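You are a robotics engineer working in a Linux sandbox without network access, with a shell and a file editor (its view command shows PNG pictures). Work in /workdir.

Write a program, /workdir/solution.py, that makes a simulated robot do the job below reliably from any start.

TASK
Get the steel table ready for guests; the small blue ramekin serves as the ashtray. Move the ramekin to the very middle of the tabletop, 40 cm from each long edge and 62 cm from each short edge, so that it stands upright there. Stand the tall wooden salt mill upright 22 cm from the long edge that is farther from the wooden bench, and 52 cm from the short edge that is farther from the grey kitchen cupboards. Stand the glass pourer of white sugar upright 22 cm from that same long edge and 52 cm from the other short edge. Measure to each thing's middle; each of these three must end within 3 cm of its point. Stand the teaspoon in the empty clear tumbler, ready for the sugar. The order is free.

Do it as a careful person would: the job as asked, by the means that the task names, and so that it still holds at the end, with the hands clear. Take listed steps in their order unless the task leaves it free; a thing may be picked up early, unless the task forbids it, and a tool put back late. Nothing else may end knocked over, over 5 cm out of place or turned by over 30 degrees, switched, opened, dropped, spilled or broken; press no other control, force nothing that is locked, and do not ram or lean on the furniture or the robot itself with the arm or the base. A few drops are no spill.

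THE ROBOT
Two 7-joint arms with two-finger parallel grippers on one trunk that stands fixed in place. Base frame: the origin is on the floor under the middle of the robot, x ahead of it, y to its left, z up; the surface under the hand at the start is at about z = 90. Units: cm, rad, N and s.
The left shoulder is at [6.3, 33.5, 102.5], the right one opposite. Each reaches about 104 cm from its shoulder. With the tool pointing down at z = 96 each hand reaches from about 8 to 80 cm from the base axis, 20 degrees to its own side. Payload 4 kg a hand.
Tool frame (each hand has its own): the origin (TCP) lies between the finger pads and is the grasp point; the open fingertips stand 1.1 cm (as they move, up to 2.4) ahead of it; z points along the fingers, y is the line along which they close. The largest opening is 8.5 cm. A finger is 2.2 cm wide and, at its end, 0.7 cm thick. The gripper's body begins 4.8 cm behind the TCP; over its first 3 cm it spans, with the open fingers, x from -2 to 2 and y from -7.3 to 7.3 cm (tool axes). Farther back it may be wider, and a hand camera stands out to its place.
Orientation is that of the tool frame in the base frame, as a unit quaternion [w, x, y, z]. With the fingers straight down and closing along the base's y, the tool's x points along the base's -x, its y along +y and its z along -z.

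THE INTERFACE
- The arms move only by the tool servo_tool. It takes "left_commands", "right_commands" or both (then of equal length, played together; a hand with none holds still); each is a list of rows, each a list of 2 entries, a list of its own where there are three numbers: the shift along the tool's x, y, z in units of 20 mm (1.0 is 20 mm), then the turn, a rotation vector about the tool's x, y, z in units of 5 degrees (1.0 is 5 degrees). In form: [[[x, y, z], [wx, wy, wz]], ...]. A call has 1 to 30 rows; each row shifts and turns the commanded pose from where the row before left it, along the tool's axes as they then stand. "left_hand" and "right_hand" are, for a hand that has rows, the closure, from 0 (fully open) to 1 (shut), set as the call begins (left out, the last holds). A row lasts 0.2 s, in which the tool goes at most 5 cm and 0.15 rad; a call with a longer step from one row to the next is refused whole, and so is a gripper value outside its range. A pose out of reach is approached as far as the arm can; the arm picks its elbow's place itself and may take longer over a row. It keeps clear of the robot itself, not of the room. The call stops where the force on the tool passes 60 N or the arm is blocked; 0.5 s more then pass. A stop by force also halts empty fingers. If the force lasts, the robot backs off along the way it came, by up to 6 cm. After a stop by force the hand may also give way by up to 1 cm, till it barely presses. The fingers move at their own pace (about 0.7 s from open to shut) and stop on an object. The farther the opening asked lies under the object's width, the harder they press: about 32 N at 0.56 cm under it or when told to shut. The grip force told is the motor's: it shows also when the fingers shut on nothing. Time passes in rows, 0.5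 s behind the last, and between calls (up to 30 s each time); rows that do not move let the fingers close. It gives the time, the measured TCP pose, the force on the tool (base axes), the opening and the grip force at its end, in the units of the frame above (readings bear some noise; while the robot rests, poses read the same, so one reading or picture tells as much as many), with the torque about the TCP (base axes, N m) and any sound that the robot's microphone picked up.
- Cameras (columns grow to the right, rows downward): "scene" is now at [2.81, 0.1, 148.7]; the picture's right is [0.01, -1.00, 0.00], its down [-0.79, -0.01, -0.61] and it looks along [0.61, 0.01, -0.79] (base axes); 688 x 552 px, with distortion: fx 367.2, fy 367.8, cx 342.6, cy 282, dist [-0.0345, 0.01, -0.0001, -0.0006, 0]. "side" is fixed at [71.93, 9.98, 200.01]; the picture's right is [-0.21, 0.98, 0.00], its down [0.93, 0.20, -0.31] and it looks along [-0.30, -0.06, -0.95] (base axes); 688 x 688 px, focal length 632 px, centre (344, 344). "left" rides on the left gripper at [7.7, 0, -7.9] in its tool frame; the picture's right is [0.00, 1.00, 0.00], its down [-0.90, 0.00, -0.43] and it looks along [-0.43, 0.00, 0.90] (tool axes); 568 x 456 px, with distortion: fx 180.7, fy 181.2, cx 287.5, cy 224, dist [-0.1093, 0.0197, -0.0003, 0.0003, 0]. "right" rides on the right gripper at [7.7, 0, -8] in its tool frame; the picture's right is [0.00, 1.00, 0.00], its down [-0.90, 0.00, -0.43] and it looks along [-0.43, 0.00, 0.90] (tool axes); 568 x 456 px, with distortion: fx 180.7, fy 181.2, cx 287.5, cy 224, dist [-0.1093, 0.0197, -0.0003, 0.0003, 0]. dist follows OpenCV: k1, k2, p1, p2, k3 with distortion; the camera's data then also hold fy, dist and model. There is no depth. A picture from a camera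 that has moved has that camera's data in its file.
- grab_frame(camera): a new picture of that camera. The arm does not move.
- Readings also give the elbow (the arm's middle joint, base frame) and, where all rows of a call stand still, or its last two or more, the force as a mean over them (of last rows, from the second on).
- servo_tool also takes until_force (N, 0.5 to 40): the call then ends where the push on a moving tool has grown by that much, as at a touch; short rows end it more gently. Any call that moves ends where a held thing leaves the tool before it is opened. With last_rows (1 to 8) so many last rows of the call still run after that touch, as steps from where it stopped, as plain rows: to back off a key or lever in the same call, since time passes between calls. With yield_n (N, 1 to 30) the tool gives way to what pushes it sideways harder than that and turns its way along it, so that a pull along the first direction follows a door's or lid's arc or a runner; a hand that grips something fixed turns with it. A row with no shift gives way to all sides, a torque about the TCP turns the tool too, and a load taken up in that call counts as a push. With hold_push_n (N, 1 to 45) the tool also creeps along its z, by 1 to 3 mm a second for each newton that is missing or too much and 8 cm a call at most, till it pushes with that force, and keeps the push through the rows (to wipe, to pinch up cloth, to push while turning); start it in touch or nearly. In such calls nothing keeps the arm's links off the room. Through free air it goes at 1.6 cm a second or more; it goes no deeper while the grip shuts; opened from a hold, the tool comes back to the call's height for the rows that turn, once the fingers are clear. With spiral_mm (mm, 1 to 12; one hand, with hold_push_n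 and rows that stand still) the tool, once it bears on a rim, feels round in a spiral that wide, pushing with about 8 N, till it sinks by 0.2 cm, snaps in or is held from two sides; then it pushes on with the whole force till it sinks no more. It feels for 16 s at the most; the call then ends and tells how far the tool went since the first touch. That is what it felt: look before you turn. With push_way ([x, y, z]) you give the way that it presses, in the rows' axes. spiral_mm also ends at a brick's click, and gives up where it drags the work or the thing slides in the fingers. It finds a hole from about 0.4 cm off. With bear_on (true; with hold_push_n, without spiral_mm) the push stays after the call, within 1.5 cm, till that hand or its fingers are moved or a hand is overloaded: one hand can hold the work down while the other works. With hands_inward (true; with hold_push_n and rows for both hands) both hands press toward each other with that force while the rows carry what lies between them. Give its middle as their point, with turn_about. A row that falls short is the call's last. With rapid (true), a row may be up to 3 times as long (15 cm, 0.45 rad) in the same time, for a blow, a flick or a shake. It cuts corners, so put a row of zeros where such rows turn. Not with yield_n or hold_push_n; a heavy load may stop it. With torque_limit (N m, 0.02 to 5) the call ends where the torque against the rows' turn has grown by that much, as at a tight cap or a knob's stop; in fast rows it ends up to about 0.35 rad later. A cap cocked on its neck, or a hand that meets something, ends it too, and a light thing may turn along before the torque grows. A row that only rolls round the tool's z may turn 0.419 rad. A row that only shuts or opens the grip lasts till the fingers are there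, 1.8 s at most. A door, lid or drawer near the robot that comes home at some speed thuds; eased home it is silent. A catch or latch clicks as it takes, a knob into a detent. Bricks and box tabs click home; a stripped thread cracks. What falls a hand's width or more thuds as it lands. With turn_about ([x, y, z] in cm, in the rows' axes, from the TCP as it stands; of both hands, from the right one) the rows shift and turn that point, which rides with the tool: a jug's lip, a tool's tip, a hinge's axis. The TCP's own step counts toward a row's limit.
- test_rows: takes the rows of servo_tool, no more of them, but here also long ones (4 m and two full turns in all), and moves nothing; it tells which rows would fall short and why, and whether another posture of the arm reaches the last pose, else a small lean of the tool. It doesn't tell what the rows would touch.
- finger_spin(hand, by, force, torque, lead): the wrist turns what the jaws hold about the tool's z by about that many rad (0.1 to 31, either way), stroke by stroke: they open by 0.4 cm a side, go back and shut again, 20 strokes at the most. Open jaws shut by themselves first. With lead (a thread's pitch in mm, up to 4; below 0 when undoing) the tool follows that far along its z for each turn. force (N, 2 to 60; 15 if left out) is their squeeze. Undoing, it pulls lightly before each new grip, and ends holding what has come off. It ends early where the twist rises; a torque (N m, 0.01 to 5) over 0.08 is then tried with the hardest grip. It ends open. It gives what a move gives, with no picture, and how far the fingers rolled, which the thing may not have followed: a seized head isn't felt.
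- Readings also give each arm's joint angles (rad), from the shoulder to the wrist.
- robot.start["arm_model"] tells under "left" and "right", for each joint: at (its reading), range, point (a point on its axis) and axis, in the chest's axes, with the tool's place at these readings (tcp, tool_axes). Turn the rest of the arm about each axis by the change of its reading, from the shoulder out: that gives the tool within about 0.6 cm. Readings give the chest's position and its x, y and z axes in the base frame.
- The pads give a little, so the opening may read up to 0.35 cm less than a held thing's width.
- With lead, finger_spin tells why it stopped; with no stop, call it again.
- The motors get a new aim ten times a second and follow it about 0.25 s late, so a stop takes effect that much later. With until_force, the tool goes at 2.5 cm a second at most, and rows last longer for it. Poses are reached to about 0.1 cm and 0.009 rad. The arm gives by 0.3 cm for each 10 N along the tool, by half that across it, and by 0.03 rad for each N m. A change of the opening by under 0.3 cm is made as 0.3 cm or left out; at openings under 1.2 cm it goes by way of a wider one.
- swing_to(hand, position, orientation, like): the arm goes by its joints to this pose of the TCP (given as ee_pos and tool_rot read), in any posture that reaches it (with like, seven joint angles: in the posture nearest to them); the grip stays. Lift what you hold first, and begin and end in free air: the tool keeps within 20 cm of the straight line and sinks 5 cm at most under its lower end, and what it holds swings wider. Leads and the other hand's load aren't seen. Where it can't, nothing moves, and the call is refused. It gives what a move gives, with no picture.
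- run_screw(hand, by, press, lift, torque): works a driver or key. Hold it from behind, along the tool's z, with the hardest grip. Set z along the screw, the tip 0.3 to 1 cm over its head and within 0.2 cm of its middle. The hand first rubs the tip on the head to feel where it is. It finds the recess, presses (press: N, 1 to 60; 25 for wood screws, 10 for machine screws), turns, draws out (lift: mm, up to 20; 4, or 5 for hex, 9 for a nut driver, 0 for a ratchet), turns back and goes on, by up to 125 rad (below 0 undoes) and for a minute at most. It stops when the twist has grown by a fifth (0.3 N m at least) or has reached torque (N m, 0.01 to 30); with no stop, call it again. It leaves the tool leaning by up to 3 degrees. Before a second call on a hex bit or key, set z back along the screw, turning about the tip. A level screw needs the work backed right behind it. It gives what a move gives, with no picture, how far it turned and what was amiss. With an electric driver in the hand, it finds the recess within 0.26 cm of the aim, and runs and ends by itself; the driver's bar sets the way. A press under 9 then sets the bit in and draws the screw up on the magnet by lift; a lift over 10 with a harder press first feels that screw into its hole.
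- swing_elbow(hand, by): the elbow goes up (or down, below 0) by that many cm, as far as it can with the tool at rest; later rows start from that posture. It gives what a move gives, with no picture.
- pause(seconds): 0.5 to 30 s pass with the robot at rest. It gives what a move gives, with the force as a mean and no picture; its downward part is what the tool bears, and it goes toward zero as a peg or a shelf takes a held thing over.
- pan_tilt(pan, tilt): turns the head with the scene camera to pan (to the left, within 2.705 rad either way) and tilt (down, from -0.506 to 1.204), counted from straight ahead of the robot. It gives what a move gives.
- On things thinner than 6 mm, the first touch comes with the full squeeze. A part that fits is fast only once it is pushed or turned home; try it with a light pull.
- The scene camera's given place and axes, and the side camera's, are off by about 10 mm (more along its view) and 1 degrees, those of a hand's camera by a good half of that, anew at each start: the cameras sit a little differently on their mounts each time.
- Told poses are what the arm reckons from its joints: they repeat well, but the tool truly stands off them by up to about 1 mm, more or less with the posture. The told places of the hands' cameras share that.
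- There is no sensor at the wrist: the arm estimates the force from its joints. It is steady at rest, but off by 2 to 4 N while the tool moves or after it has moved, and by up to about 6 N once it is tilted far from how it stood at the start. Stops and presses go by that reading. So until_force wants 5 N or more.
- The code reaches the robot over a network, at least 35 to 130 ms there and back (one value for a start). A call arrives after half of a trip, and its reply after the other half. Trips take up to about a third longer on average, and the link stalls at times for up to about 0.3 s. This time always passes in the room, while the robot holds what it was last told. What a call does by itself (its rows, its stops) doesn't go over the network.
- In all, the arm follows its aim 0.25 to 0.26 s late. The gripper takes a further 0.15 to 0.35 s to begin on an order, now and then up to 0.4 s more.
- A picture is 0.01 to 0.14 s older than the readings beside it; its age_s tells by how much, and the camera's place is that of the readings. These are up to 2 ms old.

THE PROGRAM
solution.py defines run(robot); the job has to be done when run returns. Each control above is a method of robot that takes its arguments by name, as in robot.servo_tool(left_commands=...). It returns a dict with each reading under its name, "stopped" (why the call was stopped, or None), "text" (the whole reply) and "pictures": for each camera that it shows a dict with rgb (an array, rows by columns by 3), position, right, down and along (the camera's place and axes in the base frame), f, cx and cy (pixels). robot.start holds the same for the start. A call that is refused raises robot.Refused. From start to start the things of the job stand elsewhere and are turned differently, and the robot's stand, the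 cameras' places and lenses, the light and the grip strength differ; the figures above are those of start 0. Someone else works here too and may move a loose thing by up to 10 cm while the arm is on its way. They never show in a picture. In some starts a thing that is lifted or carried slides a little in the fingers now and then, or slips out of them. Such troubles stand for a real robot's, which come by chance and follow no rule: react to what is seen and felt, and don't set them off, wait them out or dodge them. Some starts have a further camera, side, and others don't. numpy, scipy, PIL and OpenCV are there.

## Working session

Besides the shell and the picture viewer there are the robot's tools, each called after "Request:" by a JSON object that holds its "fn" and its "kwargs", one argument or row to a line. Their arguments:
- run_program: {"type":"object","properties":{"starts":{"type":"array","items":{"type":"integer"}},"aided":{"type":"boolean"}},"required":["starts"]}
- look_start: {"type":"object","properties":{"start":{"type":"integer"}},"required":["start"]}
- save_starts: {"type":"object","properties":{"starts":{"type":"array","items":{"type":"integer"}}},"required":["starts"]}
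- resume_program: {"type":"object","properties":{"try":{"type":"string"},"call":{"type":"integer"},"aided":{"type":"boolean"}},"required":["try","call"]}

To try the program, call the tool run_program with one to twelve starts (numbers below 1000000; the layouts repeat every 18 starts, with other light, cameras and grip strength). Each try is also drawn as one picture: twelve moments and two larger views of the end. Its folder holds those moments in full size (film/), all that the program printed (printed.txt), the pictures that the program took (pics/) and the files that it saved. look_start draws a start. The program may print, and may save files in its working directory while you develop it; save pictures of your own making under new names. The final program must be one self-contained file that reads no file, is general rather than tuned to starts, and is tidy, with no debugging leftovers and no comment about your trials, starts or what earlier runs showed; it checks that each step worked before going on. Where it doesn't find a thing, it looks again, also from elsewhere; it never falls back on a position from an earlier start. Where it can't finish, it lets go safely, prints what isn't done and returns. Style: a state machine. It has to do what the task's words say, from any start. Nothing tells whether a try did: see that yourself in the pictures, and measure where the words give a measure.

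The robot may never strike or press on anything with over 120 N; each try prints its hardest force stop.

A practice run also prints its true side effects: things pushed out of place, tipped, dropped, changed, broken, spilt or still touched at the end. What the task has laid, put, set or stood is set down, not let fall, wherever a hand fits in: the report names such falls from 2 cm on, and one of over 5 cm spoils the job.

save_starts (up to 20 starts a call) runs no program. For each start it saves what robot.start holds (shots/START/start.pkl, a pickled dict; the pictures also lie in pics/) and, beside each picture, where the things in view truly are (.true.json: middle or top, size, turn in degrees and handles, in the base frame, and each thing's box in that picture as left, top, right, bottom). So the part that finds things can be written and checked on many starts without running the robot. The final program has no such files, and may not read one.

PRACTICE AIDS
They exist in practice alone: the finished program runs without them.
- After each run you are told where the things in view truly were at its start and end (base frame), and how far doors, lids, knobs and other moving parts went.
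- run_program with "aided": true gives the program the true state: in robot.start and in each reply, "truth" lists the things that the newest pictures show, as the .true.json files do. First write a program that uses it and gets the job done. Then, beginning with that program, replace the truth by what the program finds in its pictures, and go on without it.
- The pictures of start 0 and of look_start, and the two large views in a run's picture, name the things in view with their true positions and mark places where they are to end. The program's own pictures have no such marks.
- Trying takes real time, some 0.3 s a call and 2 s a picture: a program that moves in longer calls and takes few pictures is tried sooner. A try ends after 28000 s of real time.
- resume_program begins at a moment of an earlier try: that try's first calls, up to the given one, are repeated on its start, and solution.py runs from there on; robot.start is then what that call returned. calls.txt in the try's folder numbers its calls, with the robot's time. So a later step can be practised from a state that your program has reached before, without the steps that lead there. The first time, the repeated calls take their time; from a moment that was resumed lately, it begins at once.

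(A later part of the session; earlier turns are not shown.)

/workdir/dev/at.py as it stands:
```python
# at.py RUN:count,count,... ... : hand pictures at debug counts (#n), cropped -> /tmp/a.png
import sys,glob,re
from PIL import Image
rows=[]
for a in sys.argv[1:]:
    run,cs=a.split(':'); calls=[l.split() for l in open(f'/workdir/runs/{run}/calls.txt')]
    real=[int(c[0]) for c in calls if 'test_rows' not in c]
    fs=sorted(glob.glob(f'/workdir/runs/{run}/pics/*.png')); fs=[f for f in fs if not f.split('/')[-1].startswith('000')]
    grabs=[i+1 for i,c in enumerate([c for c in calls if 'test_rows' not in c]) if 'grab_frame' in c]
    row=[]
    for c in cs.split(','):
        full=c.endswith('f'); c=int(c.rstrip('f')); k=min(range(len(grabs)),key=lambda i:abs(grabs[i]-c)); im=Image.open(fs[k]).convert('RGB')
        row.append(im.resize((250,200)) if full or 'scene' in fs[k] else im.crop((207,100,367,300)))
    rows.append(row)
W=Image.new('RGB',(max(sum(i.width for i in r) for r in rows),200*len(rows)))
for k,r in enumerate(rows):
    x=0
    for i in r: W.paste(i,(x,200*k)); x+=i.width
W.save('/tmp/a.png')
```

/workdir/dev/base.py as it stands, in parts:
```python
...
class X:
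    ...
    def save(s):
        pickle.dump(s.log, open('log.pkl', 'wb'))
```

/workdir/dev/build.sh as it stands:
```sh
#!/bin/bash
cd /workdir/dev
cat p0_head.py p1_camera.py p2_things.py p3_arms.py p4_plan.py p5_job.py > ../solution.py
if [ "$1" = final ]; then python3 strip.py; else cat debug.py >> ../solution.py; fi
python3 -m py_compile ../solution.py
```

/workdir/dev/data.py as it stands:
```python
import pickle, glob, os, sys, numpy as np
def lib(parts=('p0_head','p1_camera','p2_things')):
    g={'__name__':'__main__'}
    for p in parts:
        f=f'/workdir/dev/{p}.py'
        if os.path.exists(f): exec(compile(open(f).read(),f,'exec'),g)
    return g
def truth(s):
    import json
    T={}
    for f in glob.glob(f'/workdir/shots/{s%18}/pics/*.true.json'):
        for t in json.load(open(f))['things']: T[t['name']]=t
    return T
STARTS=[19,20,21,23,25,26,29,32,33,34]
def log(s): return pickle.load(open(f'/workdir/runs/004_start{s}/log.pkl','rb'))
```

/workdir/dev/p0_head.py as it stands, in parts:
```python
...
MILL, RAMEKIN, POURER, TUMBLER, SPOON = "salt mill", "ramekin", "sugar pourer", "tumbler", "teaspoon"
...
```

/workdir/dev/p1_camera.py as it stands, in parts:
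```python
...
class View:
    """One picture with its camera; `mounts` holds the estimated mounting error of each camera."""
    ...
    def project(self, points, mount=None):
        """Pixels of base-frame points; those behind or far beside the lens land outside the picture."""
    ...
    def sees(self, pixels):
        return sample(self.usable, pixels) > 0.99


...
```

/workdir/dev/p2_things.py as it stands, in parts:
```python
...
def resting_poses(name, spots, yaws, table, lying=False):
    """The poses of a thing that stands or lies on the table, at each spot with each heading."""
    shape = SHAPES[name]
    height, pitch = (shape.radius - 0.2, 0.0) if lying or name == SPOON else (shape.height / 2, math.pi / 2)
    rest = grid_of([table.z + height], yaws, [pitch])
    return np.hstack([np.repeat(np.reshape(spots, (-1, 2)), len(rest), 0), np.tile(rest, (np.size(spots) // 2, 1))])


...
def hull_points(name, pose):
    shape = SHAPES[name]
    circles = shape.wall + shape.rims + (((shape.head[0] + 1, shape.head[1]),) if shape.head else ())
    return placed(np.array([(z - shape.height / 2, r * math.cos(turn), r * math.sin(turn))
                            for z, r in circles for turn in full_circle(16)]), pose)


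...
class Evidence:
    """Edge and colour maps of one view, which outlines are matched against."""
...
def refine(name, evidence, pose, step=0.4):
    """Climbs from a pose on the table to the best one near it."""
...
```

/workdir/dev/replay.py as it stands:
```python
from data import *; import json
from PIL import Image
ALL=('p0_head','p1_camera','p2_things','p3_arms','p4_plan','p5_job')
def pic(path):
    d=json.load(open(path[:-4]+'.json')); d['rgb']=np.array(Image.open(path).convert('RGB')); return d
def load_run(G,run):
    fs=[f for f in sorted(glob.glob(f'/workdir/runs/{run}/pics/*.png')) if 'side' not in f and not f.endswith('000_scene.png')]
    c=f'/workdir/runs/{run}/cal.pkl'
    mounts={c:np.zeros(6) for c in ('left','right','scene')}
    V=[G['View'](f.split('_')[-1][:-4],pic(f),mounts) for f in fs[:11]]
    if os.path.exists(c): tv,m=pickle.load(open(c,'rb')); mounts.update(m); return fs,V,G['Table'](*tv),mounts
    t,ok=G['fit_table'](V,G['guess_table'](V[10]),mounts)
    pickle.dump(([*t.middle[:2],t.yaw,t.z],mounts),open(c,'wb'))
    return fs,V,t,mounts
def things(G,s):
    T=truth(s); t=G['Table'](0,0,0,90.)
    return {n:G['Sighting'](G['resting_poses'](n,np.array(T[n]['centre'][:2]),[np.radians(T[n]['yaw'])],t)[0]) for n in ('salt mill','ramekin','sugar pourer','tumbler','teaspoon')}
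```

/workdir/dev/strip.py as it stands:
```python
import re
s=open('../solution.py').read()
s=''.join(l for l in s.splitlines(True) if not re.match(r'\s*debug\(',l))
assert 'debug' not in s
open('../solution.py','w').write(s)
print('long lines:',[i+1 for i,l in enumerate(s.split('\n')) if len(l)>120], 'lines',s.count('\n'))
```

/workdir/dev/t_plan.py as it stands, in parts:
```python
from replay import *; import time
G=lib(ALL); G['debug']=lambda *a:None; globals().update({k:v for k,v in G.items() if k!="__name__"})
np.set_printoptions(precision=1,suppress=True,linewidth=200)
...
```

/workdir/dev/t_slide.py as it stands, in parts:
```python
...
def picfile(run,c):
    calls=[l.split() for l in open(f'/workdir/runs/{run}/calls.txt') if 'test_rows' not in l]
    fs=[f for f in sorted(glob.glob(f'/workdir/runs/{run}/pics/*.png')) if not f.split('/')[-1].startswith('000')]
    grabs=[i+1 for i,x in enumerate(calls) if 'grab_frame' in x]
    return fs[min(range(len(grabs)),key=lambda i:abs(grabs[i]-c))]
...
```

Request:
{"fn": "run_program", "kwargs": {
  "starts": [72,73,74,75,76,77,78,79,80,81,82,83]
}}

```text
start 72: the program ran to its end; ended at 707 s after 450 calls; force stops 0; side effects: none; picture: runs/015_start72/film.png
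truly, at the start (base frame, cm): ramekin middle [52.1, 0.4, 92.3], turned -163.0 degrees; steel table top [70.0, 0.0, 90.0], turned -90.0 degrees; salt mill middle [54.5, -23.0, 99.0], turned -91.0 degrees; sugar pourer middle [38.0, 43.1, 96.7], turned -113.0 degrees; teaspoon middle [39.3, 6.2, 90.7], turned -51.0 degrees; tumbler middle [33.9, -33.3, 94.6], turned 171.0 degrees; basil sprig middle [61.2, 36.3, 99.7], turned -111.0 degrees; basil sprig middle [57.0, 42.6, 98.9], turned -85.0 degrees; basil sprig middle [60.3, 45.4, 99.9], turned -103.0 degrees; basil sprig middle [67.7, 39.4, 98.6], turned -92.0 degrees
truly, at the end (base frame, cm): ramekin middle [70.3, 0.6, 92.3], turned -151.0 degrees; steel table top [70.0, 0.0, 90.0], turned -90.0 degrees; salt mill middle [52.3, 10.3, 99.0], turned -87.0 degrees; sugar pourer middle [51.6, -10.1, 96.7], turned -91.0 degrees; teaspoon middle [34.2, -31.9, 96.7], turned -89.0 degrees; tumbler middle [34.0, -33.2, 94.6], turned 170.0 degrees; basil sprig middle [60.3, 45.4, 99.9], turned -103.0 degrees; basil sprig middle [57.0, 42.6, 98.9], turned -85.0 degrees
truly, parts that move: kitchen scale tare button slides from 0 (shut) to 2 (open) mm: -0 at the start, -0 to -0 on the way, -0 at the end
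The sugar pourer slipped out of the fingers.
The sugar pourer slipped out of the fingers.
The table is ready.

start 73: the program ran to its end; ended at 286 s after 178 calls; force stops 0; side effects: none; picture: runs/015_start73/film.png
truly, at the start (base frame, cm): ramekin middle [47.9, 13.3, 92.3], turned 89.0 degrees; steel table top [65.0, 5.0, 90.0], turned -90.0 degrees; salt mill middle [46.3, -9.6, 99.0], turned -44.0 degrees; sugar pourer middle [45.5, 25.0, 96.7], turned 80.0 degrees; teaspoon middle [32.6, 9.7, 90.7], turned 161.0 degrees; tumbler middle [47.9, -30.3, 94.6], turned 23.0 degrees; basil sprig middle [56.2, 41.3, 99.7], turned -111.0 degrees; basil sprig middle [52.0, 47.6, 98.9], turned -85.0 degrees; dough ball middle [70.0, -13.0, 91.7]; flour bowl middle [68.5, 25.4, 94.0], turned -90.0 degrees; basil sprig middle [62.7, 44.4, 98.6], turned -92.0 degrees; serving spoon middle [68.1, 29.9, 95.5], turned -87.0 degrees; basil sprig middle [55.3, 50.4, 99.9], turned -103.0 degrees
truly, at the end (base frame, cm): ramekin middle [65.1, 4.5, 92.3], turned 84.0 degrees; steel table top [65.0, 5.0, 90.0], turned -90.0 degrees; salt mill middle [47.3, 14.9, 99.0], turned -44.0 degrees; sugar pourer middle [46.9, -4.8, 96.7], turned 79.0 degrees; teaspoon middle [49.0, -31.0, 96.7], turned 150.0 degrees; tumbler middle [47.9, -30.3, 94.6], turned 23.0 degrees; basil sprig middle [55.3, 50.4, 99.9], turned -103.0 degrees; basil sprig middle [52.0, 47.6, 98.9], turned -85.0 degrees; basil sprig middle [56.2, 41.3, 99.7], turned -111.0 degrees; basil sprig middle [62.3, 49.3, 99.5], turned -92.0 degrees
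truly, parts that move: kitchen scale tare button slides from 0 (shut) to 2 (open) mm: -0 at the start, -0 to -0 on the way, -0 at the end
The table is ready.

start 74: the program ran to its end; ended at 338 s after 254 calls; force stops 0; side effects: none; picture: runs/015_start74/film.png
truly, at the start (base frame, cm): ramekin middle [58.6, 5.8, 92.3], turned -49.0 degrees; steel table top [75.0, 0.0, 90.0], turned -90.0 degrees; salt mill middle [58.6, -14.0, 99.0], turned -2.0 degrees; sugar pourer middle [51.3, 36.8, 96.7], turned 175.0 degrees; teaspoon middle [39.8, 7.1, 90.7], turned 112.0 degrees; tumbler middle [51.5, -52.7, 94.6], turned -80.0 degrees; basil sprig middle [66.2, 36.3, 99.7], turned -111.0 degrees; basil sprig middle [62.0, 42.6, 98.9], turned -85.0 degrees
truly, at the end (base frame, cm): ramekin middle [75.4, 0.7, 92.3], turned -44.0 degrees; steel table top [75.0, 0.0, 90.0], turned -90.0 degrees; salt mill middle [57.3, 10.0, 99.0], turned 0.0 degrees; sugar pourer middle [57.2, -9.7, 96.7], turned 175.0 degrees; teaspoon middle [51.8, -54.0, 96.7], turned 104.0 degrees; tumbler middle [51.5, -52.7, 94.6], turned -80.0 degrees
truly, parts that move: kitchen scale tare button slides from 0 (shut) to 2 (open) mm: -0 at the start, -0 to -0 on the way, -0 at the end
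The table is ready.

start 75: the program ran to its end; ended at 259 s after 171 calls; force stops 0; side effects: none; picture: runs/015_start75/film.png
truly, at the start (base frame, cm): ramekin middle [58.4, 6.6, 92.3], turned -50.0 degrees; steel table top [75.0, -5.0, 90.0], turned -90.0 degrees; salt mill middle [59.2, -13.8, 99.0], turned -144.0 degrees; sugar pourer middle [40.1, 19.1, 96.7], turned 151.0 degrees; teaspoon middle [59.5, -5.5, 90.7], turned 169.0 degrees; tumbler middle [43.9, -56.1, 94.6], turned 66.0 degrees; basil sprig middle [66.2, 31.3, 99.7], turned -111.0 degrees; basil sprig middle [62.0, 37.6, 98.9], turned -85.0 degrees
truly, at the end (base frame, cm): ramekin middle [75.2, -4.3, 92.3], turned -76.0 degrees; steel table top [75.0, -5.0, 90.0], turned -90.0 degrees; salt mill middle [57.2, 5.2, 99.0], turned -144.0 degrees; sugar pourer middle [57.2, -14.8, 96.7], turned 151.0 degrees; teaspoon middle [45.4, -56.0, 96.7], turned -156.0 degrees; tumbler middle [44.0, -56.2, 94.6], turned 65.0 degrees
truly, parts that move: kitchen scale tare button slides from 0 (shut) to 2 (open) mm: -0 at the start, -0 to -0 on the way, -0 at the end
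The table is ready.

start 76: the program ran to its end; ended at 299 s after 223 calls; force stops 0; side effects: none; picture: runs/015_start76/film.png
truly, at the start (base frame, cm): ramekin middle [48.8, 21.7, 92.3], turned -112.0 degrees; steel table top [70.0, 5.0, 90.0], turned -90.0 degrees; salt mill middle [57.7, -3.0, 99.0], turned -38.0 degrees; sugar pourer middle [38.5, 36.7, 96.7], turned -75.0 degrees; teaspoon middle [41.0, 1.2, 90.7], turned -66.0 degrees; tumbler middle [55.7, -40.4, 94.6], turned 117.0 degrees; basil sprig middle [61.2, 41.3, 99.7], turned -111.0 degrees; basil sprig middle [57.0, 47.6, 98.9], turned -85.0 degrees
truly, at the end (base frame, cm): ramekin middle [70.2, 5.9, 92.3], turned -106.0 degrees; steel table top [70.0, 5.0, 90.0], turned -90.0 degrees; salt mill middle [51.8, 15.3, 99.0], turned -38.0 degrees; sugar pourer middle [52.1, -4.5, 96.7], turned -76.0 degrees; teaspoon middle [55.5, -39.2, 96.7], turned -104.0 degrees; tumbler middle [55.5, -40.5, 94.6], turned 120.0 degrees; basil sprig middle [57.0, 47.6, 98.9], turned -85.0 degrees; basil sprig middle [60.3, 50.4, 99.9], turned -103.0 degrees
truly, parts that move: kitchen scale tare button slides from 0 (shut) to 2 (open) mm: -0 at the start, -0 to -0 on the way, -0 at the end
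The table is ready.

start 77: the program ran to its end; ended at 469 s after 276 calls; force stops 0; side effects: none; picture: runs/015_start77/film.png
truly, at the start (base frame, cm): ramekin middle [44.7, 42.7, 92.3], turned 16.0 degrees; steel table top [75.0, 5.0, 90.0], turned -90.0 degrees; salt mill middle [42.6, -25.8, 99.0], turned -152.0 degrees; sugar pourer middle [59.3, 25.4, 96.7], turned 155.0 degrees; teaspoon middle [44.7, -11.7, 90.7], turned -51.0 degrees; tumbler middle [61.7, -15.5, 94.6], turned 93.0 degrees; basil sprig middle [66.2, 41.3, 99.7], turned -111.0 degrees; basil sprig middle [62.0, 47.6, 98.9], turned -85.0 degrees; basil sprig middle [65.3, 50.4, 99.9], turned -103.0 degrees; basil sprig middle [72.7, 44.4, 98.6], turned -92.0 degrees; wide glass middle [67.5, 46.6, 95.0], turned -90.0 degrees
truly, at the end (base frame, cm): ramekin middle [75.5, 5.4, 92.3], turned 10.0 degrees; steel table top [75.0, 5.0, 90.0], turned -90.0 degrees; salt mill middle [57.1, 15.3, 99.0], turned -151.0 degrees; sugar pourer middle [57.2, -4.9, 96.7], turned 130.0 degrees; teaspoon middle [61.6, -14.2, 96.7], turned -94.0 degrees; tumbler middle [61.7, -15.5, 94.6], turned 93.0 degrees; basil sprig middle [62.0, 47.6, 98.9], turned -85.0 degrees
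truly, parts that move: kitchen scale tare button slides from 0 (shut) to 2 (open) mm: -0 at the start, -0 to -0 on the way, -0 at the end
The teaspoon slipped out of the fingers.
The table is ready.

start 78: the program ran to its end; ended at 306 s after 193 calls; force stops 0; side effects: none; picture: runs/015_start78/film.png
truly, at the start (base frame, cm): ramekin middle [35.8, 22.6, 92.3], turned 101.0 degrees; steel table top [70.0, 0.0, 90.0], turned -90.0 degrees; salt mill middle [36.0, -31.7, 99.0], turned 42.0 degrees; sugar pourer middle [49.6, 20.0, 96.7], turned -178.0 degrees; teaspoon middle [35.8, 7.6, 90.7], turned -51.0 degrees; tumbler middle [56.7, -41.6, 94.6], turned -14.0 degrees; basil sprig middle [61.2, 36.3, 99.7], turned -111.0 degrees; basil sprig middle [57.0, 42.6, 98.9], turned -85.0 degrees
truly, at the end (base frame, cm): ramekin middle [70.4, 0.6, 92.3], turned 107.0 degrees; steel table top [70.0, 0.0, 90.0], turned -90.0 degrees; salt mill middle [52.3, 10.2, 99.0], turned 42.0 degrees; sugar pourer middle [52.6, -9.9, 96.7], turned -148.0 degrees; teaspoon middle [57.7, -40.5, 96.8], turned -111.0 degrees; tumbler middle [56.9, -41.6, 94.6], turned -15.0 degrees; basil sprig middle [60.3, 45.4, 99.9], turned -103.0 degrees; basil sprig middle [57.0, 42.6, 98.9], turned -85.0 degrees
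truly, parts that move: kitchen scale tare button slides from 0 (shut) to 2 (open) mm: -0 at the start, -0 to -0 on the way, -0 at the end
The table is ready.

start 79: the program ran to its end; ended at 316 s after 219 calls; force stops 0; side effects: none; picture: runs/015_start79/film.png
truly, at the start (base frame, cm): ramekin middle [46.0, 7.8, 92.3], turned 9.0 degrees; steel table top [65.0, -5.0, 90.0], turned -90.0 degrees; salt mill middle [43.9, -22.5, 99.0], turned -48.0 degrees; sugar pourer middle [35.4, 30.0, 96.7], turned 107.0 degrees; teaspoon middle [41.2, -3.6, 90.7], turned 0.0 degrees; tumbler middle [29.8, -33.6, 94.6], turned 167.0 degrees; basil sprig middle [56.2, 31.3, 99.7], turned -111.0 degrees; basil sprig middle [52.0, 37.6, 98.9], turned -85.0 degrees; basil sprig middle [55.3, 40.4, 99.9], turned -103.0 degrees; dough ball middle [70.0, -23.0, 91.7]; basil sprig middle [62.7, 34.4, 98.6], turned -92.0 degrees; dough ball middle [69.3, -36.3, 91.8]; serving spoon middle [68.1, 19.9, 95.5], turned -87.0 degrees; wide glass middle [57.5, 36.6, 95.0], turned -90.0 degrees; basil sprig middle [62.3, 39.3, 99.5], turned -92.0 degrees; flour bowl middle [68.5, 15.4, 94.0], turned -90.0 degrees
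truly, at the end (base frame, cm): ramekin middle [65.1, -4.2, 92.3], turned 10.0 degrees; steel table top [65.0, -5.0, 90.0], turned -90.0 degrees; salt mill middle [47.1, 5.5, 99.0], turned -45.0 degrees; sugar pourer middle [47.2, -14.6, 96.7], turned 109.0 degrees; teaspoon middle [30.0, -34.9, 96.8], turned 79.0 degrees; tumbler middle [29.8, -33.6, 94.6], turned 167.0 degrees; basil sprig middle [55.3, 40.4, 99.9], turned -103.0 degrees; basil sprig middle [52.0, 37.6, 98.9], turned -85.0 degrees
truly, parts that move: kitchen scale tare button slides from 0 (shut) to 2 (open) mm: -0 at the start, -0 to -0 on the way, -0 at the end
The teaspoon slipped out of the fingers.
The table is ready.

start 80: the program ran to its end; ended at 283 s after 199 calls; force stops 0; side effects: none; picture: runs/015_start80/film.png
truly, at the start (base frame, cm): ramekin middle [41.5, 24.6, 92.3], turned 129.0 degrees; steel table top [65.0, 5.0, 90.0], turned -90.0 degrees; salt mill middle [30.0, -20.7, 99.0], turned 74.0 degrees; sugar pourer middle [32.9, 37.9, 96.7], turned 141.0 degrees; teaspoon middle [48.5, 6.4, 90.7], turned -1.0 degrees; tumbler middle [34.0, -31.2, 94.6], turned -168.0 degrees; basil sprig middle [56.2, 41.3, 99.7], turned -111.0 degrees; basil sprig middle [52.0, 47.6, 98.9], turned -85.0 degrees; basil sprig middle [62.7, 44.4, 98.6], turned -92.0 degrees; basil sprig middle [55.3, 50.4, 99.9], turned -103.0 degrees; serving spoon middle [68.1, 29.9, 95.5], turned -87.0 degrees; flour bowl middle [68.5, 25.4, 94.0], turned -90.0 degrees; wide glass middle [57.5, 46.6, 95.0], turned -90.0 degrees; basil sprig middle [62.3, 49.3, 99.5], turned -92.0 degrees; dough ball middle [70.0, -13.0, 91.7]
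truly, at the end (base frame, cm): ramekin middle [65.5, 5.2, 92.3], turned 106.0 degrees; steel table top [65.0, 5.0, 90.0], turned -90.0 degrees; salt mill middle [47.2, 15.0, 99.0], turned 74.0 degrees; sugar pourer middle [47.3, -4.9, 96.7], turned 141.0 degrees; teaspoon middle [34.3, -29.8, 96.8], turned -122.0 degrees; tumbler middle [34.0, -31.2, 94.6], turned -168.0 degrees; basil sprig middle [55.3, 50.4, 99.9], turned -103.0 degrees; basil sprig middle [52.0, 47.6, 98.9], turned -85.0 degrees; basil sprig middle [56.2, 41.3, 99.7], turned -111.0 degrees; basil sprig middle [62.3, 49.3, 99.5], turned -92.0 degrees
truly, parts that move: kitchen scale tare button slides from 0 (shut) to 2 (open) mm: -0 at the start, -0 to -0 on the way, -0 at the end
The table is ready.

start 81: the program ran to its end; ended at 239 s after 167 calls; force stops 0; side effects: none; picture: runs/015_start81/film.png
truly, at the start (base frame, cm): ramekin middle [39.6, 18.1, 92.3], turned -26.0 degrees; steel table top [70.0, -5.0, 90.0], turned -90.0 degrees; salt mill middle [53.5, -14.7, 99.0], turned -67.0 degrees; sugar pourer middle [41.7, 32.1, 96.7], turned -177.0 degrees; teaspoon middle [35.2, -1.3, 90.7], turned 38.0 degrees; tumbler middle [40.7, -44.4, 94.6], turned -75.0 degrees; basil sprig middle [61.2, 31.3, 99.7], turned -111.0 degrees; basil sprig middle [57.0, 37.6, 98.9], turned -85.0 degrees; basil sprig middle [60.3, 40.4, 99.9], turned -103.0 degrees; basil sprig middle [67.7, 34.4, 98.6], turned -92.0 degrees
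truly, at the end (base frame, cm): ramekin middle [70.1, -4.3, 92.3], turned -52.0 degrees; steel table top [70.0, -5.0, 90.0], turned -90.0 degrees; salt mill middle [52.0, 5.2, 99.0], turned -67.0 degrees; sugar pourer middle [52.1, -14.9, 96.7], turned -177.0 degrees; teaspoon middle [40.3, -45.6, 96.7], turned 75.0 degrees; tumbler middle [40.7, -44.4, 94.6], turned -75.0 degrees; basil sprig middle [60.3, 40.4, 99.9], turned -103.0 degrees
truly, parts that move: kitchen scale tare button slides from 0 (shut) to 2 (open) mm: -0 at the start, -0 to -0 on the way, -0 at the end
The table is ready.

start 82: the program ran to its end; ended at 304 s after 194 calls; force stops 0; side effects: none; picture: runs/015_start82/film.png
truly, at the start (base frame, cm): ramekin middle [50.7, 17.9, 92.3], turned -146.0 degrees; steel table top [70.0, 0.0, 90.0], turned -90.0 degrees; salt mill middle [33.1, -8.6, 99.0], turned -158.0 degrees; sugar pourer middle [46.3, 39.1, 96.7], turned 161.0 degrees; teaspoon middle [47.7, 0.4, 90.7], turned 159.0 degrees; tumbler middle [52.1, -45.9, 94.6], turned 19.0 degrees; basil sprig middle [61.2, 36.3, 99.7], turned -111.0 degrees; basil sprig middle [57.0, 42.6, 98.9], turned -85.0 degrees; basil sprig middle [60.3, 45.4, 99.9], turned -103.0 degrees; basil sprig middle [67.7, 39.4, 98.6], turned -92.0 degrees
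truly, at the end (base frame, cm): ramekin middle [70.4, 0.5, 92.3], turned -139.0 degrees; steel table top [70.0, 0.0, 90.0], turned -90.0 degrees; salt mill middle [52.0, 10.0, 99.0], turned -158.0 degrees; sugar pourer middle [52.1, -9.9, 96.7], turned 161.0 degrees; teaspoon middle [53.1, -45.1, 96.7], turned -138.0 degrees; tumbler middle [52.1, -45.9, 94.6], turned 19.0 degrees; basil sprig middle [60.3, 45.4, 99.9], turned -103.0 degrees; basil sprig middle [57.0, 42.6, 98.9], turned -85.0 degrees
truly, parts that move: kitchen scale tare button slides from 0 (shut) to 2 (open) mm: -0 at the start, -0 to -0 on the way, -0 at the end
The table is ready.

start 83: the program ran to its end; ended at 248 s after 168 calls; force stops 0; side effects: none; picture: runs/015_start83/film.png
truly, at the start (base frame, cm): ramekin middle [37.9, 11.3, 92.3], turned 113.0 degrees; steel table top [65.0, -5.0, 90.0], turned -90.0 degrees; salt mill middle [37.9, -17.2, 99.0], turned 9.0 degrees; sugar pourer middle [32.6, 26.8, 96.7], turned -89.0 degrees; teaspoon middle [27.2, -3.7, 90.7], turned 94.0 degrees; tumbler middle [35.4, -44.4, 94.6], turned -109.0 degrees; basil sprig middle [56.2, 31.3, 99.7], turned -111.0 degrees; basil sprig middle [52.0, 37.6, 98.9], turned -85.0 degrees; basil sprig middle [62.7, 34.4, 98.6], turned -92.0 degrees; basil sprig middle [55.3, 40.4, 99.9], turned -103.0 degrees; serving spoon middle [68.1, 19.9, 95.5], turned -87.0 degrees; flour bowl middle [68.5, 15.4, 94.0], turned -90.0 degrees; wide glass middle [57.5, 36.6, 95.0], turned -90.0 degrees; basil sprig middle [62.3, 39.3, 99.5], turned -92.0 degrees
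truly, at the end (base frame, cm): ramekin middle [65.4, -4.1, 92.3], turned 111.0 degrees; steel table top [65.0, -5.0, 90.0], turned -90.0 degrees; salt mill middle [47.2, 5.4, 99.0], turned 10.0 degrees; sugar pourer middle [47.1, -14.4, 96.7], turned -89.0 degrees; teaspoon middle [34.9, -45.8, 96.7], turned 61.0 degrees; tumbler middle [35.4, -44.7, 94.6], turned -107.0 degrees; basil sprig middle [55.3, 40.4, 99.9], turned -103.0 degrees; basil sprig middle [52.0, 37.6, 98.9], turned -85.0 degrees
truly, parts that move: kitchen scale tare button slides from 0 (shut) to 2 (open) mm: -0 at the start, -0 to -0 on the way, -0 at the end
The table is ready.
```

```bash
cd /workdir; for s in 72 77 74; do echo "== $s"; awk '/PLAN/{sp=($0~/teaspoon/)} /PLAN|RISE|LOOK_AGAIN|ABANDON|short|home|sound|heard/ || (!sp && /like 0\.[0-6]/)' runs/015_start$s/log.txt | sed -E 's/ +/ /g; s/right/r/; s/left/l/; s/\| J.*//' | cut -c1-150; done; echo; grep -h "home" runs/015_start*/log.txt | sed -E 's/.* s(0\.[0-9]+).*/\1/' | tr '\n' ' '; echo; grep -c swing_to runs/015_start*/calls.txt | sed 's/.*start//; s/\/calls.txt//' | tr '\n' ' '; grep -h "would fall" runs/015_start*/log.txt | sed -E 's/.*row [0-9]+: //' | cut -c1-50 | sort | uniq -c
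```

```text
== 72
 19.5 #16 PLAN teaspoon r lean 10 side 1 cost 9.5 grasp [38.24 8.07 92.59 -0.88 0.17] release [ 34.37 -32.81 99.96 -1.57 -0.92] legs 4 top 19.0 
 95.1 #49 home (34.4 -31.6 270/-54 s0.47) 
 103.0 #53 PLAN ramekin r lean 20 side 1 cost 9.5 grasp [48.63 2.6 94.49 1.05 0.35] release [66.66 2.21 94.49 1.05 0.35] legs 3 top 3.5 
 128.3 #74 like 0.69 
 152.1 #86 PLAN salt mill r lean 20 side 1 cost 0.2 grasp [ 54.56 -22.89 104.19 0.52 0.35] release [ 52.25 10.13 104.19 0.52 0.35] legs 4 top 3.5 
 179.8 #110 like 0.58 
 195.4 #116 PLAN sugar pourer l lean 20 side 1 cost 1.0 grasp [ 38.25 43.2 100.59 0. 0.35] release [ 52.26 -9.87 100.59 0. 0.35] legs 6 top 3.5 
 221.1 #140 like 0.13 
 221.1 #140 PLAN sugar pourer l lean 20 side 1 cost 0.0 grasp [ 40.91 19.18 104.1 -0. 0.34] release [ 40.89 19.18 100.59 0. 0.35] legs 1 top -0.0 
 236.1 #151 PLAN sugar pourer r lean 20 side 1 cost 0.8 grasp [ 40.81 19.68 100.59 0.26 0.35] release [ 52.26 -9.87 100.59 0.26 0.35] legs 4 top 3.5 
 261.9 #173 State.RISE 
 276.0 #180 PLAN sugar pourer r lean 20 side 1 cost 0.8 grasp [ 39.74 13.55 100.59 0.52 0.35] release [ 52.26 -9.87 100.59 0.52 0.35] legs 4 top 3.5 
 302.0 #202 State.RISE 
 316.1 #209 State.LOOK_AGAIN 
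 324.5 #212 State.LOOK_AGAIN 
 327.8 #214 State.LOOK_AGAIN 
 332.5 #216 State.LOOK_AGAIN 
 338.4 #218 State.LOOK_AGAIN 
 347.4 #221 State.LOOK_AGAIN 
 356.1 #224 PLAN salt mill l lean 20 side 1 cost 18.2 grasp [ 52.19 10.16 104.19 -0.79 0.35] release [ 40.19 34.16 104.19 -0.79 0.35] legs 5 top 7.2 
 406.9 #257 State.LOOK_AGAIN 
 415.6 #260 State.LOOK_AGAIN 
 418.6 #262 State.LOOK_AGAIN 
 423.1 #264 State.LOOK_AGAIN 
 428.9 #266 State.LOOK_AGAIN 
 437.9 #269 State.LOOK_AGAIN 
 446.2 #272 PLAN sugar pourer r lean 24 side 1 cost 8.9 grasp [44.62 12.17 93.19 1.87 0.42] release [52.26 -9.87 98.74 2.36 -1.15] legs 3 top 9.0 
 477.8 #289 State.LOOK_AGAIN 
 486.4 #292 State.LOOK_AGAIN 
 489.3 #294 State.LOOK_AGAIN 
 494.1 #296 State.LOOK_AGAIN 
 499.9 #298 State.LOOK_AGAIN 
 509.0 #301 State.LOOK_AGAIN 
 517.4 #304 PLAN sugar pourer l lean 12 side -1 cost 11.3 grasp [44.66 12.16 93.19 -1.28 -0.21] release [52.26 -9.87 98.74 0.26 1.36] legs 3 top 9.0 
 547.3 #327 like 0.69 
 553.8 #330 like 0.38 
 573.0 #338 PLAN salt mill l lean 20 side 1 cost 0.2 grasp [ 40.2 34.11 104.19 0.52 0.35] release [ 52.25 10.13 104.19 0.52 0.35] legs 3 top 3.5 
 595.9 #359 like 0.11 
 608.7 #366 PLAN salt mill l lean 20 side 1 cost 0.2 grasp [ 50.62 13.41 104.19 0.52 0.35] release [ 52.25 10.13 104.19 0.52 0.35] legs 2 top 3.5 
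 625.0 #378 like 0.06 
 625.0 #378 PLAN salt mill l lean 20 side 1 cost 0.6 grasp [ 50.41 13.3 106.4 0.52 0.35] release [ 50.42 13.31 104.19 0.52 0.35] legs 1 top 1.3 
 641.0 #388 PLAN salt mill l lean 20 side 1 cost 0.2 grasp [ 50.45 13.24 104.19 0.52 0.35] release [ 52.25 10.13 104.19 0.52 0.35] legs 2 top 3.5 
 656.7 #400 like 0.14 
 656.7 #400 PLAN salt mill l lean 20 side 1 cost 0.1 grasp [ 50.5 13.22 106.1 0.52 0.35] release [ 50.51 13.23 104.19 0.52 0.35] legs 1 top 1.6 
 672.7 #410 PLAN salt mill l lean 20 side 1 cost 0.2 grasp [ 50.54 13.17 104.19 0.52 0.35] release [ 52.25 10.13 104.19 0.52 0.35] legs 2 top 3.5 
== 77
 19.2 #16 PLAN sugar pourer l lean 20 side 1 cost 6.9 grasp [ 59.47 25.6 100.55 -0.26 0.35] release [ 57.22 -4.8 100.55 -0.52 0.35] legs 4 top 3.5 
 78.4 #31 like 0.27 
 78.4 #31 PLAN sugar pourer l lean 20 side 1 cost 7.3 grasp [ 59.22 25.47 102.68 -0.26 0.35] release [ 56.21 31.47 100.55 -0.52 0.35] legs 2 top 1.4 
 97.6 #45 PLAN sugar pourer l lean 20 side 1 cost 0.2 grasp [ 56.02 31.67 100.55 -0.79 0.35] release [ 57.22 -4.8 100.55 -0.79 0.35] legs 4 top 3.5 
 142.0 #66 like 0.48 
 142.0 #66 PLAN sugar pourer l lean 20 side 1 cost 0.1 grasp [ 56.33 19.44 103.85 -0.79 0.35] release [ 47.34 22.43 100.55 -0.79 0.35] legs 1 top 0.2 
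 160.8 #76 PLAN sugar pourer l lean 20 side 1 cost 0.7 grasp [ 47.67 22.4 100.55 -0.79 0.35] release [ 57.22 -4.8 100.55 -0.79 0.35] legs 4 top 3.5 
 228.3 #110 PLAN ramekin l lean 28 side 1 cost 18.5 grasp [41.78 45.74 94.45 0.79 0.49] release [73.11 8.85 94.45 0.52 0.49] legs 5 top 3.5 
 255.2 #125 PLAN ramekin r lean 36 side -1 cost 20.5 grasp [49.56 31.25 94.45 0.79 0.63] release [78.12 2.32 94.45 0.79 0.63] legs 5 top 3.5 
 318.2 #163 PLAN teaspoon r lean 10 side 1 cost 11.0 grasp [43.25 -9.9 92.55 -0.86 0.17] release [ 61.43 -15.55 100.16 -1.57 -1.04] legs 5 top 19.4 
 343.8 #182 State.RISE 
 356.0 #188 PLAN teaspoon r lean 10 side 1 cost 10.9 grasp [43.18 -9.68 92.55 -0.87 0.17] release [ 61.43 -15.5 100.16 -1.57 -1.04] legs 5 top 19.4 
 404.7 #224 home (61.6 -13.3 264/-50 s0.53) 
 417.6 #229 PLAN salt mill l lean 28 side 1 cost 1.0 grasp [ 42.74 -26.02 104.15 -0.79 0.49] release [ 57.15 15.2 104.15 -0.79 0.49] legs 5 top 3.5 
== 74
 18.2 #16 PLAN teaspoon r lean 10 side 1 cost 8.7 grasp [40.86 5.4 92.67 1.95 0.17] release [ 51.6 -52.88 100.28 1.83 -1.04] legs 7 top 19.4 
 93.2 #59 home (52.1 -56.1 288/-135 s0.50) 
 106.0 #63 PLAN ramekin r lean 28 side 1 cost 10.2 grasp [55.84 8.81 94.57 0.79 0.49] release [72.26 3.24 94.57 0.79 0.49] legs 3 top 3.5 
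 152.2 #96 PLAN salt mill r lean 20 side 1 cost 0.2 grasp [ 58.59 -14. 104.27 0.79 0.35] release [ 57.16 10.24 104.27 0.79 0.35] legs 3 top 3.5 
 168.9 #108 like 0.03 
 168.9 #108 PLAN salt mill r lean 20 side 1 cost 0.1 grasp [ 58.5 -13.94 106.39 0.79 0.34] release [ 58.48 -19.96 104.27 0.79 0.35] legs 2 top 1.4 
 186.6 #121 PLAN salt mill r lean 20 side 1 cost 0.2 grasp [ 58.3 -19.98 104.27 0.79 0.35] release [ 57.16 10.24 104.27 0.79 0.35] legs 4 top 3.5 
 227.2 #151 PLAN sugar pourer l lean 28 side 1 cost 2.8 grasp [ 51.11 36.93 100.67 0. 0.49] release [ 57.23 -9.76 100.67 0. 0.49] legs 6 top 3.5 
 250.1 #175 like 0.12 
 250.1 #175 PLAN sugar pourer l lean 28 side 1 cost 0.0 grasp [ 48.48 17.13 104.14 -0.01 0.48] release [ 48.46 17.13 100.67 0. 0.49] legs 1 top 0.0 
 263.4 #185 PLAN sugar pourer r lean 20 side 1 cost 1.5 grasp [ 48.6 17.28 100.67 0.26 0.35] release [ 57.23 -9.76 100.67 0.26 0.35] legs 4 top 3.5 
 287.0 #206 like 0.05 
 287.0 #206 PLAN sugar pourer r lean 20 side 1 cost 0.0 grasp [ 52.26 -1.29 104.25 0.27 0.35] release [ 52.27 -1.29 100.67 0.26 0.35] legs 1 top -0.1 
 301.6 #216 PLAN sugar pourer r lean 20 side 1 cost 0.2 grasp [ 51.33 -0.19 100.67 0.52 0.35] release [ 57.23 -9.76 100.67 0.52 0.35] legs 2 top 3.5 

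0.47 0.30 0.50 0.30 0.59 0.53 0.34 0.49 0.58 0.55 0.30 0.54 
72:0 73:0 74:0 75:1 76:0 77:2 78:1 79:1 80:1 81:0 82:1 83:1 
```

```bash
cd /workdir && awk '$1>298 && $1<357' runs/015_start72/log.txt | grep -E "seen|leg" | cut -c1-170; awk '$1>446 && $1<480' runs/015_start72/log.txt | sed 's/| J.*//' | cut -c1-170;  awk '$1>540 && $1<566' runs/015_start72/log.txt | grep -E "leg|like|set"| cut -c1-170; cd dev; python3 at.py 015_start72:209f,211f,213f,223f,281f,284f 015_start72:351,354,357,359,376,378,398,400; cp /tmp/a.png /tmp/b.png
```

```text
 298.8 #197 leg None | at [ 39.76  13.52 103.76   0.53   0.35] F [-0.4, 0.3, -4.7] w 5.85
 298.8 #199 seen sal(52.2 10.4 s0.78) ramNone tum(34.2 -33.4 s0.69) 
 302.0 #200 leg stopped in row 6 (right hand): the held thing left the tool; the commanded pose is now the measured one | at [ 42.52   6.86 104.66   0.51   0.36] F [0.1, 
 316.1 #209 seen sal(52.2 10.2 s0.61) ram(70.4 0.7 s0.63) sugNone tum(34.2 -33.2 s0.68) 
 324.5 #212 seen sugNone 
 327.8 #214 seen sugNone 
 332.5 #216 seen sugNone 
 338.4 #218 seen sugNone 
 347.4 #221 seen sugNone 
 351.4 #223 seen sug(43.8 14.2 289/0 s0.76) 
 356.1 #224 PLAN salt mill left lean 20 side 1 cost 18.2 grasp [ 52.19  10.16 104.19  -0.79   0.35] release [ 40.19  34.16 104.19  -0.79   0.35] legs 5 top 7.2 
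 446.2 #272 State.CHOOSE 
 446.2 #272 test right every row is in reach 
 446.2 #272 PLAN sugar pourer right lean 24 side 1 cost 8.9 grasp [44.62 12.17 93.19  1.87  0.42] release [52.26 -9.87 98.74  2.36 -1.15] legs 3 top 9.0 
 446.2 #272 State.APPROACH 
 452.6 #273 State.APPROACH 
 457.2 #276 seen sal(40.0 34.4 s0.88) ram(70.5 0.7 s0.65) sug(43.6 14.1 290/0 s0.39) tum(34.2 -33.4 s0.68) 
 457.2 #276 State.APPROACH 
 459.7 #277 State.AIM 
 459.7 #278 seen sug(43.4 14.1 290/0 s0.38) 
 459.7 #279 seen sal(40.2 34.2 s0.73) ramNone tum(34.3 -32.9 s0.66) 
 459.7 #279 State.CLOSE_IN 
 462.8 #282 seen sugNone 
 462.8 #282 State.LET_GO 
 467.0 #285 State.SURVEY 
 477.8 #289 seen sal(40.2 34.2 s0.72) ram(70.4 0.7 s0.62) sugNone tum(34.0 -33.2 s0.67) 
 477.8 #289 State.LOOK_AGAIN 
 541.9 #319 leg None | at [44.29 12.08 95.31 -1.22 -0.2 ] F [0.9, -2.2, -2.2] w 6.36
 541.9 #321 like 0.76 
 543.7 #322 leg None | at [44.61 12.18 96.73 -1.28 -0.21] F [-0.8, -0.9, -2.3] w 6.36
 543.7 #324 like 0.81 
 547.3 #325 leg None | at [48.46  1.21 96.65 -0.51 -0.21] F [-1.6, -2.4, -1.3] w 6.36
 547.3 #327 like 0.69 
 553.8 #328 leg None | at [ 52.32  -9.96 102.31   0.26   1.37] F [-0.3, -2.6, -1.1] w 6.36
 553.8 #330 like 0.38 
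 559.4 #331 set [52.26 -9.87 98.74  0.26  1.36] None | at [52.29 -9.74 97.51  0.26  1.36] F [1.5, -3.2, 0.3] w 6.36
```

View /tmp/b.png

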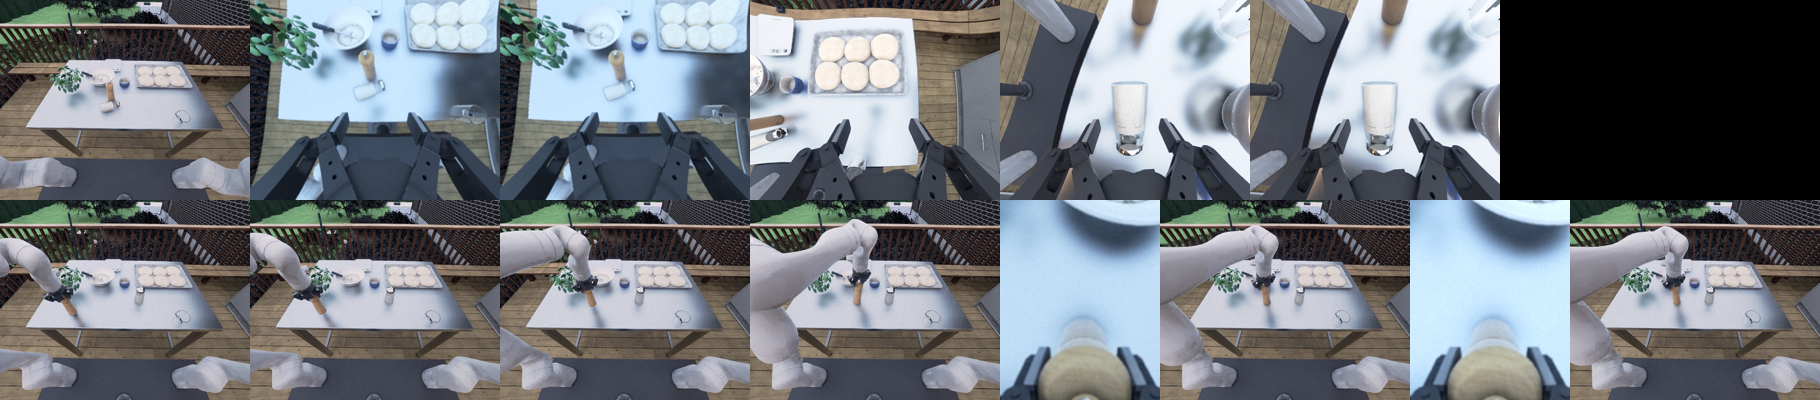

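```bash
cd /workdir && awk '$1>588 && $1<660' runs/015_start72/log.txt | grep -E " (leg|like|set|shut)"| sed -E 's/stopped in row [0-9]+ \([a-z ]*\)//; s/ +/ /g' | cut -c1-130; cd dev; python3 at.py 015_start72:349,352,355,358,374,377,396,399 ; cat > t_lying.py <<'E'
from replay import *
G=lib(ALL); G['debug']=lambda *a:None; globals().update({k:v for k,v in G.items() if k!="__name__"})
np.set_printoptions(precision=2,suppress=True,linewidth=200)
run='015_start72'; fs,V,t,m=load_run(G,run)
calls=[l.split() for l in open(f'/workdir/runs/{run}/calls.txt')]
grabs=[i+1 for i,c in enumerate([c for c in calls if 'test_rows' not in c]) if 'grab_frame' in c]
fs=[f for f in fs if not f.split('/')[-1].startswith('000')]
pose=resting_poses(POURER,[43.7,14.1],[np.radians(289)],t,True)[0]; out=[]
for c in (209,212,214,216,218,221,223,257,260,262,264,266,269,271,275,278,282,289,310,313):
    k=min(range(len(grabs)),key=lambda i:abs(grabs[i]-c)); f=fs[k]; v=View(f.split('_')[-1][:-4],pic(f),m); e=Evidence(v,t)
    s=refine(POURER,e,pose); px=v.project(pose[:3]); print(c,v.camera,s.pose,round(s.score,2),px)
    if v.sees(px[None])[0]:
        im=cv2.getRectSubPix(v.rgb,(120,120),tuple(map(float,px))); im=cv2.resize(im,None,fx=2,fy=2)
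        for q in v.project(hull_points(POURER,s.pose)): cv2.circle(im,tuple(int(a) for a in (q-px+60)*2),1,(255,0,0),-1)
        cv2.putText(im,'%d %.2f'%(c,s.score),(3,15),0,0.5,(255,0,255),1); out.append(im)
out=(out+[0*out[0]]*14)[:14]; W=np.vstack([np.hstack(out[:7]),np.hstack(out[7:])])
A=np.array(Image.open('/tmp/a.png')); A=np.pad(A,((0,0),(0,W.shape[1]-A.shape[1]),(0,0)))
Image.fromarray(np.vstack([A,W.astype(np.uint8)])).save('/tmp/b.png')
E
python3 t_lying.py
```

```text
 589.5 #351 leg None | at [ 40.21 34.03 107.4 0.52 0.35] F [0.3, -1.5, -0.3] w 4.72
 589.5 #353 like 0.97 
 592.6 #354 leg None | at [ 46.29 22.16 107.56 0.53 0.35] F [-2.1, -1.5, 1.8] w 4.72
 592.6 #356 like 0.88 
 595.9 #357 leg None | at [ 52.19 10.13 107.72 0.52 0.35] F [-0.5, -2.0, 2.5] w 4.6
 595.9 #359 like 0.11 
 597.9 #360 set [ 52.25 10.13 104.19 0.52 0.35] : touch; | at [ 52.24 10.18 107.73 0.52 0.35] F [-0.8, -2.0, 3.7] w 4.6
 599.4 #361 set [ 52.25 10.13 104.19 0.52 0.35] : touch; | at [ 52.22 10.19 107.73 0.52 0.35] F [-2.1, -2.9, 3.8] w 4.6
 608.7 #366 PLAN salt mill left lean 20 side 1 cost 0.2 grasp [ 50.62 13.41 104.19 0.52 0.35] release [ 52.25 10.13 104.19 0.52 0.
 623.4 #374 shut | at [ 50.45 13.32 104.26 0.52 0.35] F [0.4, -2.2, 1.9] w 4.72
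 623.4 #375 like None 
 625.0 #376 leg None | at [ 50.41 13.3 106.4 0.52 0.35] F [-2.0, -3.9, 3.9] w 4.72
 625.0 #378 like 0.06 
 625.0 #378 PLAN salt mill left lean 20 side 1 cost 0.6 grasp [ 50.41 13.3 106.4 0.52 0.35] release [ 50.42 13.31 104.19 0.52 0.35
 627.1 #379 leg None | at [ 50.42 13.29 107.58 0.53 0.36] F [-1.0, -3.5, 0.1] w 4.72
 627.1 #381 like 0.97 
 630.2 #382 set [ 50.42 13.31 104.19 0.52 0.35] : touch; | at [ 50.53 13.31 106.42 0.53 0.35] F [-1.2, -2.3, 2.9] w 4.72
 631.7 #383 set [ 50.42 13.31 104.19 0.52 0.35] : touch; | at [ 50.48 13.33 106.41 0.53 0.35] F [-1.0, -0.3, 3.3] w 4.72
 641.0 #388 PLAN salt mill left lean 20 side 1 cost 0.2 grasp [ 50.45 13.24 104.19 0.52 0.35] release [ 52.25 10.13 104.19 0.52 0.
 655.0 #396 shut | at [ 50.51 13.24 104.16 0.52 0.35] F [-1.7, -1.8, 3.9] w 4.72
 655.0 #397 like None 
 656.7 #398 leg None | at [ 50.5 13.22 106.1 0.52 0.35] F [-3.0, -1.9, -0.4] w 4.68
 656.7 #400 like 0.14 
 656.7 #400 PLAN salt mill left lean 20 side 1 cost 0.1 grasp [ 50.5 13.22 106.1 0.52 0.35] release [ 50.51 13.23 104.19 0.52 0.35
 658.7 #401 leg None | at [ 50.49 13.25 107.79 0.53 0.35] F [-0.4, -1.5, -0.2] w 4.68
 658.7 #403 like 0.98 
209 scene [43.85 14.05 93.19  5.02  0.  ] 0.3 [285.87 297.31]
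212 left [44.05 14.1  93.19  5.02  0.  ] 0.21 [252.11 212.02]
214 left [44.2  14.   93.19  5.    0.  ] 0.21 [289.14 210.01]
216 left [44.05 14.1  93.19  5.03  0.  ] 0.52 [153.99 210.47]
218 left [43.7  14.1  93.19  5.04  0.  ] 0.0 [367.85 337.57]
221 right [44.2  14.05 93.19  5.01  0.  ] 0.54 [ 83.41 100.25]
223 right [43.95 14.25 93.19  5.02  0.  ] 0.76 [ 27.83 317.93]
257 scene [43.75 14.05 93.19  4.95  0.  ] 0.12 [285.87 297.31]
260 left [45.25 10.45 93.19  5.04  0.  ] 0.53 [291.2 218.1]
262 left [44.1  14.   93.19  5.04  0.  ] 0.2 [288.69 210.12]
264 left [44.1  14.1  93.19  5.03  0.  ] 0.55 [153.8  210.61]
266 left [43.7  14.1  93.19  5.04  0.  ] 0.0 [367.16 337.74]
269 right [44.2  14.05 93.19  5.    0.  ] 0.56 [81.71 96.75]
271 right [44.   14.05 93.19  5.02  0.  ] 0.78 [ 34.62 318.28]
275 right [43.6  14.05 93.19  5.06  0.  ] 0.39 [286.54 209.92]
278 right [43.45 14.1  93.19  5.05  0.  ] 0.38 [288.37 205.75]
282 right [43.6  14.1  93.19  5.11  0.  ] 0.3 [294.71 222.66]
289 scene [43.7  14.   93.19  4.98  0.  ] 0.11 [285.87 297.31]
310 scene [43.85 14.1  93.19  5.02  0.  ] 0.12 [285.87 297.31]
313 scene [44.5  12.75 93.19  5.07  0.  ] 0.11 [285.87 297.31]
```

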